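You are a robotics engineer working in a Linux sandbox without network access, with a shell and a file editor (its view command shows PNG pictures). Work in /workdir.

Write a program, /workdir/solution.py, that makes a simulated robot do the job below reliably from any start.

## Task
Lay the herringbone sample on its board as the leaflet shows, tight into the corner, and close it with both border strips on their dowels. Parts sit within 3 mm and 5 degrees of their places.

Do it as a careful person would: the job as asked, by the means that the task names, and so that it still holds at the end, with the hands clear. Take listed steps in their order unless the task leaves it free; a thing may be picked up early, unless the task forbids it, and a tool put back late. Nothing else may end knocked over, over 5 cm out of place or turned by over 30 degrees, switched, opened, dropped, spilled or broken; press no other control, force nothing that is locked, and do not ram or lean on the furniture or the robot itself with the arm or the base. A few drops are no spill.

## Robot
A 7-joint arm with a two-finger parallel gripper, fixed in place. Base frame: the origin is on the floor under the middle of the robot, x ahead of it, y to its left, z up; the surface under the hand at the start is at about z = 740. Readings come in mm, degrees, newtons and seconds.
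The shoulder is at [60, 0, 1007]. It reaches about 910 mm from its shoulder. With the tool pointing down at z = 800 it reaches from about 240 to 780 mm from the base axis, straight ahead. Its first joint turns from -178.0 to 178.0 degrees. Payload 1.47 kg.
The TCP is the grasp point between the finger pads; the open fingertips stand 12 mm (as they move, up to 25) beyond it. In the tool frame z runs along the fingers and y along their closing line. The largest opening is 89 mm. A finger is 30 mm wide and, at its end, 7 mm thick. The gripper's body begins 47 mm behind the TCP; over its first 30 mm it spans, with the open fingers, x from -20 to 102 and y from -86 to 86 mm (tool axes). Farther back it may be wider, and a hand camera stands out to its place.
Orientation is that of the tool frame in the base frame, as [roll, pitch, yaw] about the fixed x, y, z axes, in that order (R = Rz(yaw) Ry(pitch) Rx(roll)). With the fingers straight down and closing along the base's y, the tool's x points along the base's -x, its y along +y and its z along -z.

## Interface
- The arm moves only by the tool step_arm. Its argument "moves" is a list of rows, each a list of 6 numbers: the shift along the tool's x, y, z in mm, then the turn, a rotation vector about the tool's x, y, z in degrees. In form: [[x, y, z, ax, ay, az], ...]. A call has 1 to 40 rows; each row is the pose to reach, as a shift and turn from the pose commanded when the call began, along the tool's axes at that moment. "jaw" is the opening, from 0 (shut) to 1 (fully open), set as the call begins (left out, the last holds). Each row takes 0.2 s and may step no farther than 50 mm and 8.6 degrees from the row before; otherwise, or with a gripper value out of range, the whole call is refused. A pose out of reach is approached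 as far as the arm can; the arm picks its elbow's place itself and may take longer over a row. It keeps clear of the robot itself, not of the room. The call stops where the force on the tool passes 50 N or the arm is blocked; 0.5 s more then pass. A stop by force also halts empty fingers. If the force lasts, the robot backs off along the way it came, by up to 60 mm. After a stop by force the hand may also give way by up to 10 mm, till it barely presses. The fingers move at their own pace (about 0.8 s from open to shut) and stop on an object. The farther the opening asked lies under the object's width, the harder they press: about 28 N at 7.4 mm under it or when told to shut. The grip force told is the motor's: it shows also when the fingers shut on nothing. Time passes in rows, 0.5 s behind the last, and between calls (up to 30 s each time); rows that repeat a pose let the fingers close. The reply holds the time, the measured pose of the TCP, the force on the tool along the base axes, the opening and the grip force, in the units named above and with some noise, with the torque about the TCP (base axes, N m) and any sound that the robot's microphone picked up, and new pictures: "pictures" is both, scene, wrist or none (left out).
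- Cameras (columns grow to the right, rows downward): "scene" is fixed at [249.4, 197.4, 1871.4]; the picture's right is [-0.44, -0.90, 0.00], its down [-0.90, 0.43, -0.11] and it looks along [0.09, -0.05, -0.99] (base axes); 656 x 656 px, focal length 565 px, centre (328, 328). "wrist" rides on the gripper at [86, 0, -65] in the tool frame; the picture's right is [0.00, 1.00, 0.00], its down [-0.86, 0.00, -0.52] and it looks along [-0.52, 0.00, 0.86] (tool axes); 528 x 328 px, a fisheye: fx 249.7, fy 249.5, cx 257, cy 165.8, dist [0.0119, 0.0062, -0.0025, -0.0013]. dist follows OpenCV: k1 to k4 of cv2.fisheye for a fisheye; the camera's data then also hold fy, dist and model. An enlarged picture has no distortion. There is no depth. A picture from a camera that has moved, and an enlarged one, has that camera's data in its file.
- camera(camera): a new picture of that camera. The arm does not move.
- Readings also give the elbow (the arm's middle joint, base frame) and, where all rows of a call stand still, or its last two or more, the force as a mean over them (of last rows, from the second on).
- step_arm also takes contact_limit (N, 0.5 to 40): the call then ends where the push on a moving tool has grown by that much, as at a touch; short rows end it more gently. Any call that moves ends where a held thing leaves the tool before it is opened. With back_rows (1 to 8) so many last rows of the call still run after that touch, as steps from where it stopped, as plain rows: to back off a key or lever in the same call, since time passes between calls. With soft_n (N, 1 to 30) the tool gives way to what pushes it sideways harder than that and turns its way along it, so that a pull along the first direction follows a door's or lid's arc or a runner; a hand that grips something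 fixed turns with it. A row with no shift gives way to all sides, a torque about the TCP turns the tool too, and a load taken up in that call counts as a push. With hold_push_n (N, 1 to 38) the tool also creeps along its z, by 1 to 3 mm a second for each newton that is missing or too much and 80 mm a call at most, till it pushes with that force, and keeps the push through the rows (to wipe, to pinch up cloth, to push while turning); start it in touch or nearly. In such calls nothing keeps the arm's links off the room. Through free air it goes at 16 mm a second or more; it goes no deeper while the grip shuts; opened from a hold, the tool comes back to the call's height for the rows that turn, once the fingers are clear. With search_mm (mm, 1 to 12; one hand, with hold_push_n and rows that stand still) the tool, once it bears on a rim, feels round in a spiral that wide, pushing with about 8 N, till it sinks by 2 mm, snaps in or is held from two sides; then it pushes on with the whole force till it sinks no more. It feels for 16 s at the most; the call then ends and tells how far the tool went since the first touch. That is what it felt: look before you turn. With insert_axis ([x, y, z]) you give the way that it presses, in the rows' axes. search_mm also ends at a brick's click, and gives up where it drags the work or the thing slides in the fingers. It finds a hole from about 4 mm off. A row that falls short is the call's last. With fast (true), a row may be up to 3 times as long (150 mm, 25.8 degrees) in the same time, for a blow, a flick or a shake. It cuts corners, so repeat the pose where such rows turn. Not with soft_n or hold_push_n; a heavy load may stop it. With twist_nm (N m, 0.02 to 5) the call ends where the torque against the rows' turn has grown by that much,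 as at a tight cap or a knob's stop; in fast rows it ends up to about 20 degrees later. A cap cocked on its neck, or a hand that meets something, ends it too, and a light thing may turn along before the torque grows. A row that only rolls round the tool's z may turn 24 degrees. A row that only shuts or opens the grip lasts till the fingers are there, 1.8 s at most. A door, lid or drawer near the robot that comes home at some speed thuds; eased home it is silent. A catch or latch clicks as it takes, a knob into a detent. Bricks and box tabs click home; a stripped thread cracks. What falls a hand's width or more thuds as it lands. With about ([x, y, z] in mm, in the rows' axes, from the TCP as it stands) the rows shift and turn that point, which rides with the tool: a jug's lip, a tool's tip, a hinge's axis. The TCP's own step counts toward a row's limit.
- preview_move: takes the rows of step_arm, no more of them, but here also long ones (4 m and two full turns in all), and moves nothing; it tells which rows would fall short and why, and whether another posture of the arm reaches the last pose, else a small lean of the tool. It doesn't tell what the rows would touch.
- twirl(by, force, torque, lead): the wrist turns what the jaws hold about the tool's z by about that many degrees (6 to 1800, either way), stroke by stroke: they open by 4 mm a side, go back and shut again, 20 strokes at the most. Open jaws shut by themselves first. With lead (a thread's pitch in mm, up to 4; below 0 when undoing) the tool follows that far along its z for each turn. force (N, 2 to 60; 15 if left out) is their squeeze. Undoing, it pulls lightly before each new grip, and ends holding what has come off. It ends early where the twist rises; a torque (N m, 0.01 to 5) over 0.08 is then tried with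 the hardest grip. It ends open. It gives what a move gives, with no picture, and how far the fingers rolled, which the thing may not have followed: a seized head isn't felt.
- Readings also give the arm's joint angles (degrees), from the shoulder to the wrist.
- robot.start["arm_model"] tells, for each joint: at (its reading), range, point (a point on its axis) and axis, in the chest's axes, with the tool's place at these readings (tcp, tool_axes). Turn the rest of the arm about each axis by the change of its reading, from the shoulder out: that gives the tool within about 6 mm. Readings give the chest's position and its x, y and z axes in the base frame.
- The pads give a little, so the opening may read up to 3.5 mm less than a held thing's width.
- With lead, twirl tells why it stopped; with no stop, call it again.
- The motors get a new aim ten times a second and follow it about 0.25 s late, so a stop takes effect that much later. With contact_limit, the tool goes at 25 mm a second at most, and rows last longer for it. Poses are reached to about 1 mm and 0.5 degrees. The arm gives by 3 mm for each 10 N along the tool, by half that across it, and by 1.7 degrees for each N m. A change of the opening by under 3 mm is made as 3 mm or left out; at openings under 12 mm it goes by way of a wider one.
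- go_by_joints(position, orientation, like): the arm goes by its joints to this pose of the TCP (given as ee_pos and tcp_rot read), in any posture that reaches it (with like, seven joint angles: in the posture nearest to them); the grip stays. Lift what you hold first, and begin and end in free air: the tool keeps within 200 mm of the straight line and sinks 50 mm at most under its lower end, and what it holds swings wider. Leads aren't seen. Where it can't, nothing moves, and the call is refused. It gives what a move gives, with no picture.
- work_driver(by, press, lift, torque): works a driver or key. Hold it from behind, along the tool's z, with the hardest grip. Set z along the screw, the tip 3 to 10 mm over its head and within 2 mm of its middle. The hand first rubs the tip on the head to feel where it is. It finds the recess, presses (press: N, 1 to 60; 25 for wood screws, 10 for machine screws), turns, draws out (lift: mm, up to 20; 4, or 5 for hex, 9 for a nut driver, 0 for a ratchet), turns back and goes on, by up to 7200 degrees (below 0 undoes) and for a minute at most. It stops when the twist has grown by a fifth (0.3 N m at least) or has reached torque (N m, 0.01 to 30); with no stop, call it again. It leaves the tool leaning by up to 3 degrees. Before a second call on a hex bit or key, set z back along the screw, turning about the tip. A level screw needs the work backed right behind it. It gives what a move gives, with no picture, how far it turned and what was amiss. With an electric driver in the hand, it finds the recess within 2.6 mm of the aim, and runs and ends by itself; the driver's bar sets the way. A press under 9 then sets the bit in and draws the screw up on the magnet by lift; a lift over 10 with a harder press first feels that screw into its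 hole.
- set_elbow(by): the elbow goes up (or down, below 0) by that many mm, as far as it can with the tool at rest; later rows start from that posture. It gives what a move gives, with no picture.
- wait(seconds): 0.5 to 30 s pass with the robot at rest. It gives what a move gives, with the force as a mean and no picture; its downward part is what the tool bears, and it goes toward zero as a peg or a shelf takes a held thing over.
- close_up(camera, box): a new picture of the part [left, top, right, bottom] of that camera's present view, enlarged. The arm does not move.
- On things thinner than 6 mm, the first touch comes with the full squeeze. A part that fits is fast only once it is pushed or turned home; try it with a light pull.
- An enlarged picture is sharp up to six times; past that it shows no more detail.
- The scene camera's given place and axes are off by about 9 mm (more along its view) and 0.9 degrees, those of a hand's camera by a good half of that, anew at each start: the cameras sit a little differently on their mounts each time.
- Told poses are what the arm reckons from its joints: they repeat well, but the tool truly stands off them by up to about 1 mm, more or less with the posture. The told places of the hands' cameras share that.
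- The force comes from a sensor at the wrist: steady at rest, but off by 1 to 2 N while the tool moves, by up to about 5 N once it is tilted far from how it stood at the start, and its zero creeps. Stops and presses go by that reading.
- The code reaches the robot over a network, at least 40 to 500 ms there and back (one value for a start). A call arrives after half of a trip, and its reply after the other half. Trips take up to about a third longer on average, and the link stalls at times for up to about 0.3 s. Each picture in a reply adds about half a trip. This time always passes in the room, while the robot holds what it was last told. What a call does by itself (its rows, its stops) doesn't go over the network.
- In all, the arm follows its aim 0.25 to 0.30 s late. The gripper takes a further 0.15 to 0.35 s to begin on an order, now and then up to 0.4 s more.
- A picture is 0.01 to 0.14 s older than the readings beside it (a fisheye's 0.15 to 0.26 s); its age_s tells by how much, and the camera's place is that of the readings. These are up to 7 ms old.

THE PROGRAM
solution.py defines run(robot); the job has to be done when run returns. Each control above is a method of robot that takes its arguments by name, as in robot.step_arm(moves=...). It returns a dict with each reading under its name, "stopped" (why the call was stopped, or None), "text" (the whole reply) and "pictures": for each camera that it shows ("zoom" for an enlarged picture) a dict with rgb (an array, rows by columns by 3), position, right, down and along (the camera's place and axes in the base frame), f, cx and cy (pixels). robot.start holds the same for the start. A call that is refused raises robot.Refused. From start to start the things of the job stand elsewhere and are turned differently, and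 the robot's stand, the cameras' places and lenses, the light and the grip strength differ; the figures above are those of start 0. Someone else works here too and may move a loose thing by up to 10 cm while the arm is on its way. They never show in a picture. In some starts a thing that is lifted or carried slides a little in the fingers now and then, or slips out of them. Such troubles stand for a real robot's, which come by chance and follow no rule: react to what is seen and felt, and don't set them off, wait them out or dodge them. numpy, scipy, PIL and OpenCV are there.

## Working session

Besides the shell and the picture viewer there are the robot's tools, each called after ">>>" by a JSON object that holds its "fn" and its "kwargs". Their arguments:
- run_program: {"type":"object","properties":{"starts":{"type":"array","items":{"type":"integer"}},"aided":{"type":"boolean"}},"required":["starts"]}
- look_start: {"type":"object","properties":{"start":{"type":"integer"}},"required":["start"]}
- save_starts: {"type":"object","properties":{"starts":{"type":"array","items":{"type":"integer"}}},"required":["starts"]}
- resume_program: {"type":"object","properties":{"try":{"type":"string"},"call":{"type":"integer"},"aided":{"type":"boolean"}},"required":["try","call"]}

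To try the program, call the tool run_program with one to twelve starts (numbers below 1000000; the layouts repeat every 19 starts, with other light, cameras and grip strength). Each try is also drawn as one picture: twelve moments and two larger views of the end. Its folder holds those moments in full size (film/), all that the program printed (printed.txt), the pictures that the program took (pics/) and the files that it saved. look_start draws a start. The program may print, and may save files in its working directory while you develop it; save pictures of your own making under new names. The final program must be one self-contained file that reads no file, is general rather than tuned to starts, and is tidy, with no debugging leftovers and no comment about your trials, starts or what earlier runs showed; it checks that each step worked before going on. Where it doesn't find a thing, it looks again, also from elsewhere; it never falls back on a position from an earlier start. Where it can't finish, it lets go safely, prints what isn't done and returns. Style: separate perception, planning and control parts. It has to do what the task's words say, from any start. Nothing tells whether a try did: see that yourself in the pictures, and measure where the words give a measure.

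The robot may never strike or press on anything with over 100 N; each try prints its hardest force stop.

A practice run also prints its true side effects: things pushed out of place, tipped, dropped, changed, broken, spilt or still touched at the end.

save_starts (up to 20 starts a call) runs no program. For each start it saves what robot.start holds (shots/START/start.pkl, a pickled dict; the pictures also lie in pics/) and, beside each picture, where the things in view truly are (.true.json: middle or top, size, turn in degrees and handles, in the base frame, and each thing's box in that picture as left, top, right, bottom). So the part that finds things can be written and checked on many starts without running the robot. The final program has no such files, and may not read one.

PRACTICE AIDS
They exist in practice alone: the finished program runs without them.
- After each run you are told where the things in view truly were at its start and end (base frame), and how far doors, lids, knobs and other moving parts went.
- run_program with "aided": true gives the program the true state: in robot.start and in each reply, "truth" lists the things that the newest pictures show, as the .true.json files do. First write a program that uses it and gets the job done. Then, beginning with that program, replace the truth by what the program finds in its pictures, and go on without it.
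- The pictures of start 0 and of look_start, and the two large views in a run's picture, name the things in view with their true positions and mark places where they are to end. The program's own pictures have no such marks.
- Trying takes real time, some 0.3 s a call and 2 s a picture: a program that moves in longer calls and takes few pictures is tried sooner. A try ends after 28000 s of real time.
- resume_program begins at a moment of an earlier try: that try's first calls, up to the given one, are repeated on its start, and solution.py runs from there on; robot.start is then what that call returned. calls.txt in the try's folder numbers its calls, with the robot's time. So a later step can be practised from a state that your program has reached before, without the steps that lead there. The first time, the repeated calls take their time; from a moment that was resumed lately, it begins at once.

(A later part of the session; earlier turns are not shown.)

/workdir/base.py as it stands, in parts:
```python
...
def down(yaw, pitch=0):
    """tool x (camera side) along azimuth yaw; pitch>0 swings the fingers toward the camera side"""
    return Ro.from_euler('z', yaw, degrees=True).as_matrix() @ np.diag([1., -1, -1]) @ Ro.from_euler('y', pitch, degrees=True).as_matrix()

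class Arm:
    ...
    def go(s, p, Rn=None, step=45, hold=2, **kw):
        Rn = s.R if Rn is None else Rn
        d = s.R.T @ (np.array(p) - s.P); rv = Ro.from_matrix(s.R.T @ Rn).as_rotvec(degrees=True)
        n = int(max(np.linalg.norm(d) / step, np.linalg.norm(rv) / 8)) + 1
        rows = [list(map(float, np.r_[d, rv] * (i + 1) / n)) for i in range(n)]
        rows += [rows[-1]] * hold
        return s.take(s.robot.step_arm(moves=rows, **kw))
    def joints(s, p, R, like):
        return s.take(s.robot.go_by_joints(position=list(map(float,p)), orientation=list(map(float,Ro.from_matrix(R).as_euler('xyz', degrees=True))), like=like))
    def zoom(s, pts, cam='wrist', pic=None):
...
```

View /workdir/v/a.png

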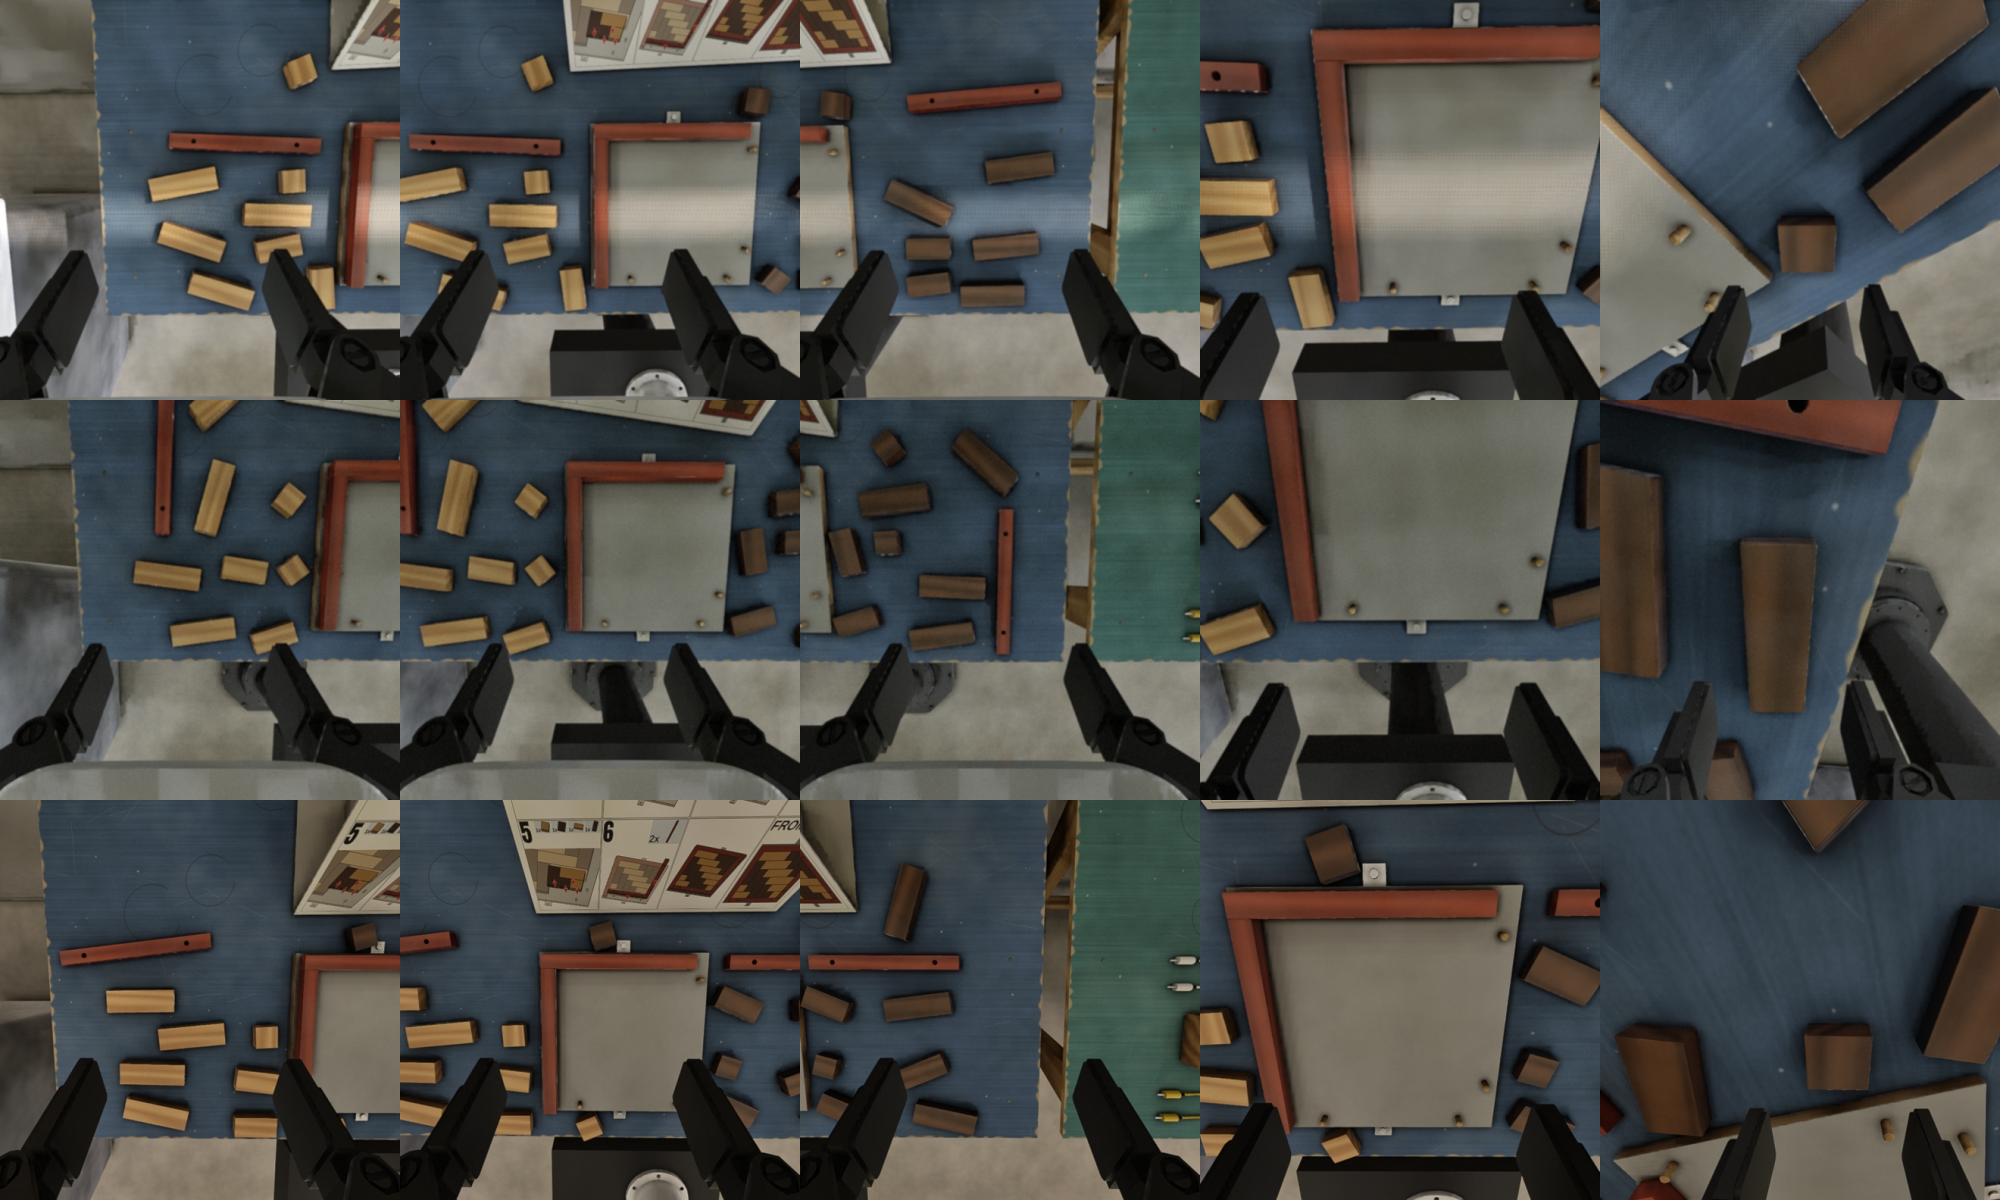

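```bash
cd /workdir
cat base.py > solution.py; cat >> solution.py <<'E'

def box(c, h):
    return [[c[0]+a*h, c[1]+b*h, c[2]+d*h] for a in (-1,1) for b in (-1,1) for d in (-1,1)]
def tip(w): return np.interp(w,[0,18,27,40,44,53,71,89],[24.4,25.3,25,24.1,23.8,22.6,18.5,12.4])
def B(u,v,h): return np.array([525.4-v,200.4-u,752+h])
def run(robot):
    a = Arm(robot); out = []
    def brief(t,r): print(t, 'uvh', np.round([200.4-a.P[1],525.4-a.P[0],a.P[2]-752],1), r['tcp_rot'], r['force'], r['gripper_width'], (r['stopped'] or '')[:45], r['joint angles'])
    r = a.joints([430, 30, 1000], down(0), [0, -10, 0, 120, 0, 70, 0])
    s=robot.start['pictures']['scene']['position']
    P=np.array([430,200,900.]); d=P+[0,0,80]-s; d/=np.linalg.norm(d)
    # tool z perpendicular to the line of sight: true side views of the hand
    side=np.cross(d,[0,0,1]);side/=np.linalg.norm(side);z=np.cross(d,side);z*=-np.sign(z[2])
    for x,jaw in ((side,.5),(-d,.5),(-d,1),(-side,0)):
        a.go(P,np.c_[x,np.cross(z,x),z],jaw=jaw,hold=4);brief('side',a.r)
        o=a.zoom(box(a.P-a.R[:,2]*110,110),'scene');o['w']=a.r['gripper_width'];out.append(o)
    a.joints([430, 30, 1000], down(0), [0, -10, 0, 120, 0, 70, 0])
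    for p,yaw,pitch in (([480,100,1050],0,55),([520,400,1000],120,0),([520,-200,1000],-120,0)):
        a.go([480,100,1050],down(0));a.go(p,down(yaw,pitch),hold=3,jaw=1)
        r=robot.close_up(camera='wrist',box=[60,0,468,328]);out.append(dict(r['pictures']['zoom']))
    a.go([480,100,1050],down(0))
    for h in (8,9,10,11,12,13):
        z=h+24.4
        a.go(B(30,60,z+30),down(0),jaw=0,hold=3); a.go(B(20,60,z))
        brief('back %s'%h,a.go(B(0,60,z),step=2,hold=0,contact_limit=5)); a.go(B(30,60,z))
    def pv(t,p,R):
        d=a.R.T@(np.array(p)-a.P);rv=Ro.from_matrix(a.R.T@R).as_rotvec(degrees=True)
        r=robot.preview_move(moves=[list(map(float,np.r_[d,rv]))]);print(t,r)
    a.go([350,100,850])
    pv('near',[210,74,770],down(20));pv('near lean',[210,74,770],down(20,-12));pv('ok',[300,74,770],down(20))
    pv('near90',[225,0,770],down(90));pv('far',[900,0,770],down(0,45));pv('far2',[900,0,770],down(0,20))
    pickle.dump(out, open('explore.pkl', 'wb'))
E
```

```text
(no output)
```

>>> {"fn": "run_program", "kwargs": {"starts": [10]}}

```text
start 10: the program ran to its end; ended at 86 s after 51 calls; force stops 0; side effects: none; picture: runs/008_start10/film.png
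truly, at the start (base frame, mm): long oak block middle [254.0, 437.0, 749.0], turned -81.0 degrees; square walnut block middle [446.0, -126.0, 749.0], turned -110.0 degrees; long walnut block middle [239.0, -338.0, 749.0], turned -99.0 degrees; long oak block middle [328.0, 475.0, 749.0], turned -91.0 degrees; square oak block middle [476.0, 448.0, 749.0], turned -154.0 degrees; short walnut block middle [244.0, -103.0, 749.0], turned 7.0 degrees; long walnut block middle [307.0, -287.0, 749.0], turned -92.0 degrees; long oak block middle [405.0, 440.0, 749.0], turned -92.0 degrees; short oak block middle [239.0, 303.0, 749.0], turned 32.0 degrees; long walnut block middle [387.0, -407.0, 749.0], turned 88.0 degrees; long walnut block middle [449.0, -330.0, 749.0], turned -94.0 degrees; long oak block middle [668.0, 325.0, 749.0], turned -28.0 degrees; short walnut block middle [324.0, -165.0, 749.0], turned -91.0 degrees; short oak block middle [352.0, 311.0, 749.0], turned -90.0 degrees; square walnut block middle [424.0, -210.0, 749.0], turned -37.0 degrees; square oak block middle [479.0, 291.0, 749.0], turned 25.0 degrees
truly, at the end (base frame, mm): long oak block middle [254.0, 437.0, 749.0], turned -81.0 degrees; square walnut block middle [446.0, -126.0, 749.0], turned -110.0 degrees; long walnut block middle [239.0, -338.0, 749.0], turned -99.0 degrees; long oak block middle [328.0, 475.0, 749.0], turned -91.0 degrees; square oak block middle [476.0, 448.0, 749.0], turned -154.0 degrees; short walnut block middle [244.0, -103.0, 749.0], turned 7.0 degrees; long walnut block middle [307.0, -287.0, 749.0], turned -92.0 degrees; long oak block middle [405.0, 440.0, 749.0], turned -92.0 degrees; short oak block middle [239.0, 303.0, 749.0], turned 32.0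 degrees; long walnut block middle [387.0, -407.0, 749.0], turned 88.0 degrees; long walnut block middle [449.0, -330.0, 749.0], turned -94.0 degrees; long oak block middle [668.0, 325.0, 749.0], turned -28.0 degrees; short walnut block middle [324.0, -165.0, 749.0], turned -91.0 degrees; short oak block middle [352.0, 311.0, 749.0], turned -90.0 degrees; square walnut block middle [424.0, -210.0, 749.0], turned -37.0 degrees; square oak block middle [479.0, 291.0, 749.0], turned 25.0 degrees
 -106.2, 108.8, 89.6, 150.5, 175.4]
side uvh [ -0.5  97.9 146.8] [167.1, -44.3, 154.1] [0.2, -0.5, -0.4] 0.0  [70.0, 88.8, -106.2, 108.8, 89.6, 150.5, 175.4]
back 8 uvh [13.3 59.6 32.7] [-179.9, 0.0, 0.1] [-0.2, -0.7, 0.1] 0.0 stopped in row 7: the force on the tool chang [12.9, 14.2, 11.6, 133.6, -5.1, 32.5, 28.3]
back 9 uvh [13.5 59.8 33.4] [179.9, 0.1, 0.1] [-0.4, -1.0, 0.4] 0.0 stopped in row 7: the force on the tool chang [12.9, 14.2, 11.7, 133.4, -5.4, 32.9, 28.6]
back 10 uvh [13.3 59.9 34.2] [179.8, 0.1, -0.1] [-0.2, -0.9, -0.1] 0.0 stopped in row 7: the force on the tool chang [12.9, 14.1, 11.7, 133.3, -5.5, 33.2, 28.9]
back 11 uvh [13.1 60.  35.4] [-179.9, -0.3, -0.1] [-0.5, -0.6, 0.1] 0.0 stopped in row 7: the force on the tool chang [12.7, 13.7, 11.8, 133.8, -5.3, 32.6, 28.7]
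back 12 uvh [ 7.  59.7 36.3] [-179.8, 0.1, -0.1] [-0.2, -0.9, 0.1] 0.0 stopped in row 11: the force on the tool chan [13.1, 14.1, 12.1, 133.0, -4.9, 33.3, 29.0]
back 13 uvh [ 6.7 60.2 38. ] [179.8, 0.0, 0.2] [-0.3, -1.2, 0.1] 0.0 stopped in row 11: the force on the tool chan [13.3, 13.9, 12.1, 132.8, -5.5, 33.8, 29.4]
near {'stopped': None, 'text': 'would fall short: row 1 (row 1: joint 4 at its end (1 is at the shoulder); short by 9.0 mm and 1.0 degrees; another posture of the arm reaches the last pose)', 'would fall short': 'row 1 (row 1: joint 4 at its end (1 is at the shoulder); short by 9.0 mm and 1.0 degrees; another posture of the arm reaches the last pose)', 'pictures': {}}
near lean {'stopped': None, 'text': 'every row is in reach', 'every row is in reach': '', 'pictures': {}}
ok {'stopped': None, 'text': 'every row is in reach', 'every row is in reach': '', 'pictures': {}}
near90 {'stopped': None, 'text': 'would fall short: row 1 (row 1: joint 4 at its end (1 is at the shoulder); short by 11.0 mm and 5.0 degrees; another posture of the arm reaches the last pose)', 'would fall short': 'row 1 (row 1: joint 4 at its end (1 is at the shoulder); short by 11.0 mm and 5.0 degrees; another posture of the arm reaches the last pose)', 'pictures': {}}
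far {'stopped': None, 'text': 'every row is in reach', 'every row is in reach': '', 'pictures': {}}
far2 {'stopped': None, 'text': 'would fall short: row 1 (row 1: the arm is stretched; short by 42.0 mm and 1.0 degrees; no clear posture reaches the last pose from here)', 'would fall short': 'row 1 (row 1: the arm is stretched; short by 42.0 mm and 1.0 degrees; no clear posture reaches the last pose from here)', 'pictures': {}}
```

```bash
cd /workdir
head -4 runs/008_start10/printed.txt | cut -c1-200; python3 - <<'E'
import pickle,numpy as np,cv2
out=pickle.load(open('runs/008_start10/explore.pkl','rb'))
ims=[]
for z,ax in zip(out[:3],(0,1,1)):
    A=np.array([z['right'],z['down'],z['along']]);s=.6
    G,Z=np.meshgrid(np.arange(-160,160,s),np.arange(-330,50,s))
    L=np.zeros(G.shape+(3,));L[...,ax]=G;L[...,2]=Z
    q=(z['P']+L@z['R'].T-z['position'])@A.T
    uv=(q[...,:2]/q[...,2:]*z['f']+[z['cx'],z['cy']]).astype(np.float32)
    im=cv2.convertScaleAbs(cv2.remap(z['rgb'],uv[...,0],uv[...,1],cv2.INTER_LINEAR),alpha=1.2,beta=15)
    for k in range(-150,151,50): cv2.line(im,(int((k+160)/s),0),(int((k+160)/s),999),(0,255,0),1)
    for k in range(-300,51,50): cv2.line(im,(0,int((k+330)/s)),(999,int((k+330)/s)),(0,255,0),1); cv2.putText(im,str(k),(2,int((k+330)/s)-2),0,.5,(255,255,0))
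    ims.append(im)
a=np.hstack(ims);b=np.hstack([z['rgb'] for z in out[4:7]]);b=np.pad(b,((0,0),(0,a.shape[1]-b.shape[1]),(0,0)))
cv2.imwrite('v/a.png',np.vstack([a,b])[...,::-1])
E
```

```text
side uvh [  0.2  95.5 148.5] [134.7, -0.2, -134.8] [0.2, 0.0, -0.2] 44.8  [3.9, 14.8, 6.0, 115.3, 34.4, 81.6, 130.0]
side uvh [  0.6  95.8 145.9] [166.3, -44.0, 154.7] [0.3, -0.1, -0.2] 44.8  [69.3, 90.0, -106.9, 108.7, 91.0, 151.5, 175.1]
side uvh [ -0.5  98.1 146.5] [167.1, -44.3, 154.1] [0.1, -0.5, -0.2] 88.7  [70.0, 88.8, -106.2, 108.8, 89.6, 150.5, 175.4]
side uvh [ -0.5  97.9 146.8] [167.1, -44.3, 154.1] [0.2, -0.5, -0.4] 0.0  [70.0, 88.8, -106.2, 108.8, 89.6, 150.5, 175.4]
```

View /workdir/v/a.png

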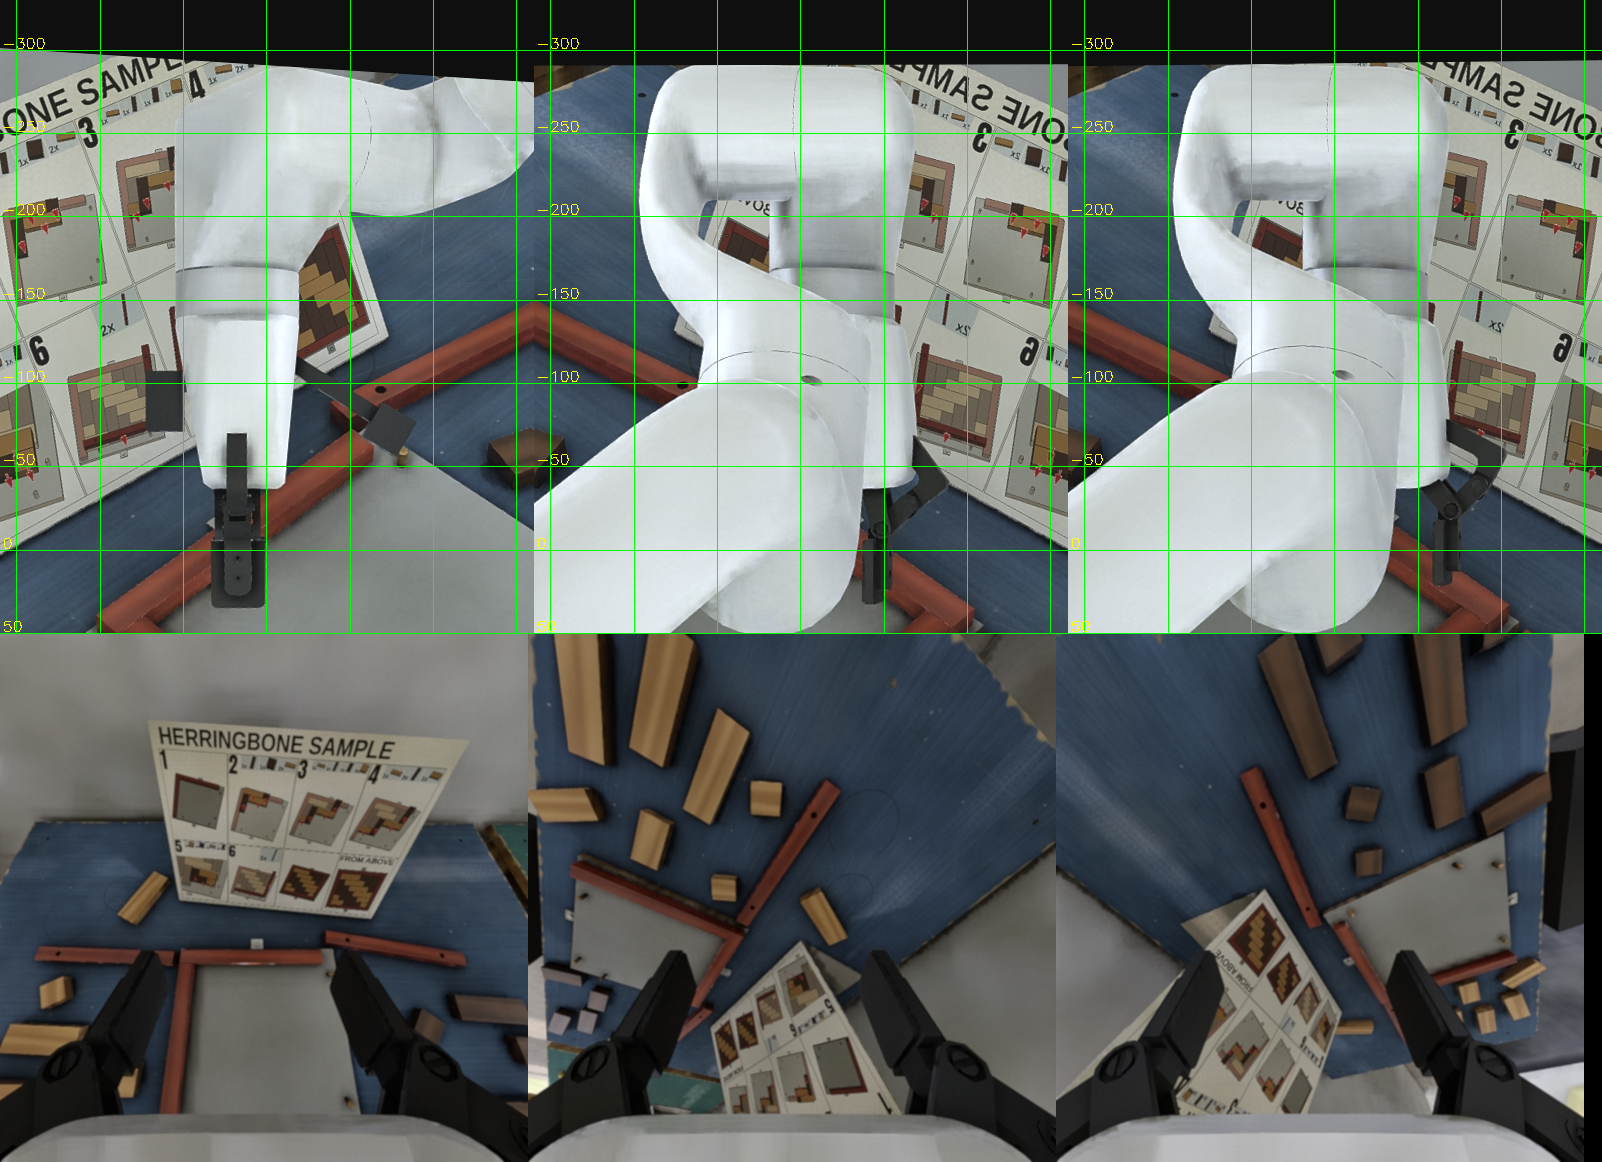

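```bash
cd /workdir
python3 - <<'E'
import pickle,numpy as np,cv2
from scipy.optimize import least_squares
out=pickle.load(open('runs/008_start10/explore.pkl','rb'))
def proj(z,X):
    A=np.array([z['right'],z['down'],z['along']]);q=(X-z['position'])@A.T;return q[:,:2]/q[:,2:]*z['f']+[z['cx'],z['cy']]
def cor(p):
    x,y,a,w,h,t=p;a=np.radians(a);t=np.radians(t);n=np.array([np.cos(a),np.sin(a),0]);s=np.array([-n[1],n[0],0]);u=n*np.sin(t)+[0,0,np.cos(t)];c=np.array([x,y,741])
    return np.array([c+s*w/2+u*h,c-s*w/2+u*h,c+s*w/2,c-s*w/2])
def res(p):
    C=cor(p);return np.r_[(proj(out[4],C)-[[149,86],[470,107],[179,266],[372,285]]).ravel(),(proj(out[5],C[2:3])-[[800-528,951-634]]).ravel(),(proj(out[6],C[3:])-[[1265-1056,890-634]]).ravel()]
r=least_squares(res,[650,100,0,400,300,30]);print(r.x.round(1),r.fun.round(1))
for s in (100,101,102,103,104,105,106,107,108,12):
    d=pickle.load(open(f'runs/007_start{s}/data.pkl','rb'));o=[];W={}
    for z in d['views']:
        im=z['rgb'].reshape(-1,3).astype(float);m=(im[:,2]>im[:,0]*1.25)&(im[:,2]>im[:,1]*1.05)&(im[:,2]>30)
        o.append(np.median(im[m],0))
        if z['tag']=='survey':
            for t in d['truth']:
                uv=proj(z,np.array([t['centre']])+[0,0,10])[0].astype(int)
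                if 60<uv[0]<470 and 10<uv[1]<320: W.setdefault(t['name'].split()[1],[]).append(z['rgb'][uv[1]-2:uv[1]+3,uv[0]-2:uv[0]+3].reshape(-1,3).mean(0))
    z=d['views'][5];b=np.median(z['rgb'][200:300,220:300].reshape(-1,3),0)
    print(s,'tableG',[int(x[1]) for x in o],'table',o[1],'board',b,{k:np.median(v,0).round().tolist() for k,v in W.items()})
print([t for t in d['truth'] if 'strip' in t['name']][:1])
E
```

```text
[646.2  39.   -6.1 416.1 304.6  27.8] [ 1.6 -0.2  0.9  0.4  4.1 -1.3 -4.  -1.3  0.1 -9.8 -1.3 -1.8]
100 tableG [76, 67, 72, 70, 70, 59, 64, 72, 79, 76, 89] table [53. 67. 78.] board [162. 155. 142.] {'oak': [168.0, 135.0, 87.0], 'walnut': [90.0, 68.0, 49.0]}
101 tableG [56, 54, 58, 61, 65, 63, 59, 70, 64, 65, 56] table [42. 54. 64.] board [108. 106.  99.] {'oak': [137.0, 106.0, 64.0], 'walnut': [74.0, 54.0, 38.0]}
102 tableG [61, 56, 58, 60, 61, 55, 54, 71, 60, 59, 53] table [43. 56. 65.] board [107. 108.  99.] {'oak': [135.0, 109.0, 67.0], 'walnut': [67.0, 52.0, 37.0]}
103 tableG [64, 64, 55, 69, 62, 66, 64, 64, 65, 70, 64] table [56. 64. 76.] board [106.  59.  46.] {'oak': [162.0, 119.0, 76.0], 'walnut': [83.0, 57.0, 43.0]}
104 tableG [63, 69, 68, 63, 63, 55, 64, 56, 64, 75, 64] table [56. 69. 79.] board [99. 96. 86.] {'oak': [148.0, 118.0, 72.0], 'walnut': [80.0, 58.0, 42.0]}
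105 tableG [55, 48, 53, 59, 52, 46, 53, 60, 54, 49, 63] table [39. 48. 57.] board [100.  95.  86.] {'oak': [134.0, 102.0, 63.0], 'walnut': [70.0, 53.0, 39.0]}
106 tableG [55, 46, 54, 60, 60, 71, 63, 62, 57, 58, 59] table [33. 46. 54.] board [113. 116. 108.] {'oak': [122.0, 98.0, 58.0], 'walnut': [57.0, 45.0, 31.0]}
107 tableG [48, 48, 54, 56, 54, 44, 52, 50, 46, 40, 59] table [36. 48. 57.] board [90. 92. 83.] {'oak': [108.0, 86.0, 54.0], 'walnut': [64.0, 49.0, 35.0]}
108 tableG [65, 62, 67, 64, 56, 56, 59, 57, 58, 63, 66] table [51. 62. 71.] board [119. 112.  97.] {'oak': [155.0, 115.0, 69.0], 'walnut': [79.0, 58.0, 40.0]}
12 tableG [65, 64, 68, 81, 67, 61, 64, 63, 60, 57, 83] table [51. 64. 73.] board [117. 115. 100.] {'oak': [142.0, 113.0, 72.0], 'walnut': [82.0, 62.0, 43.0]}
[]
```

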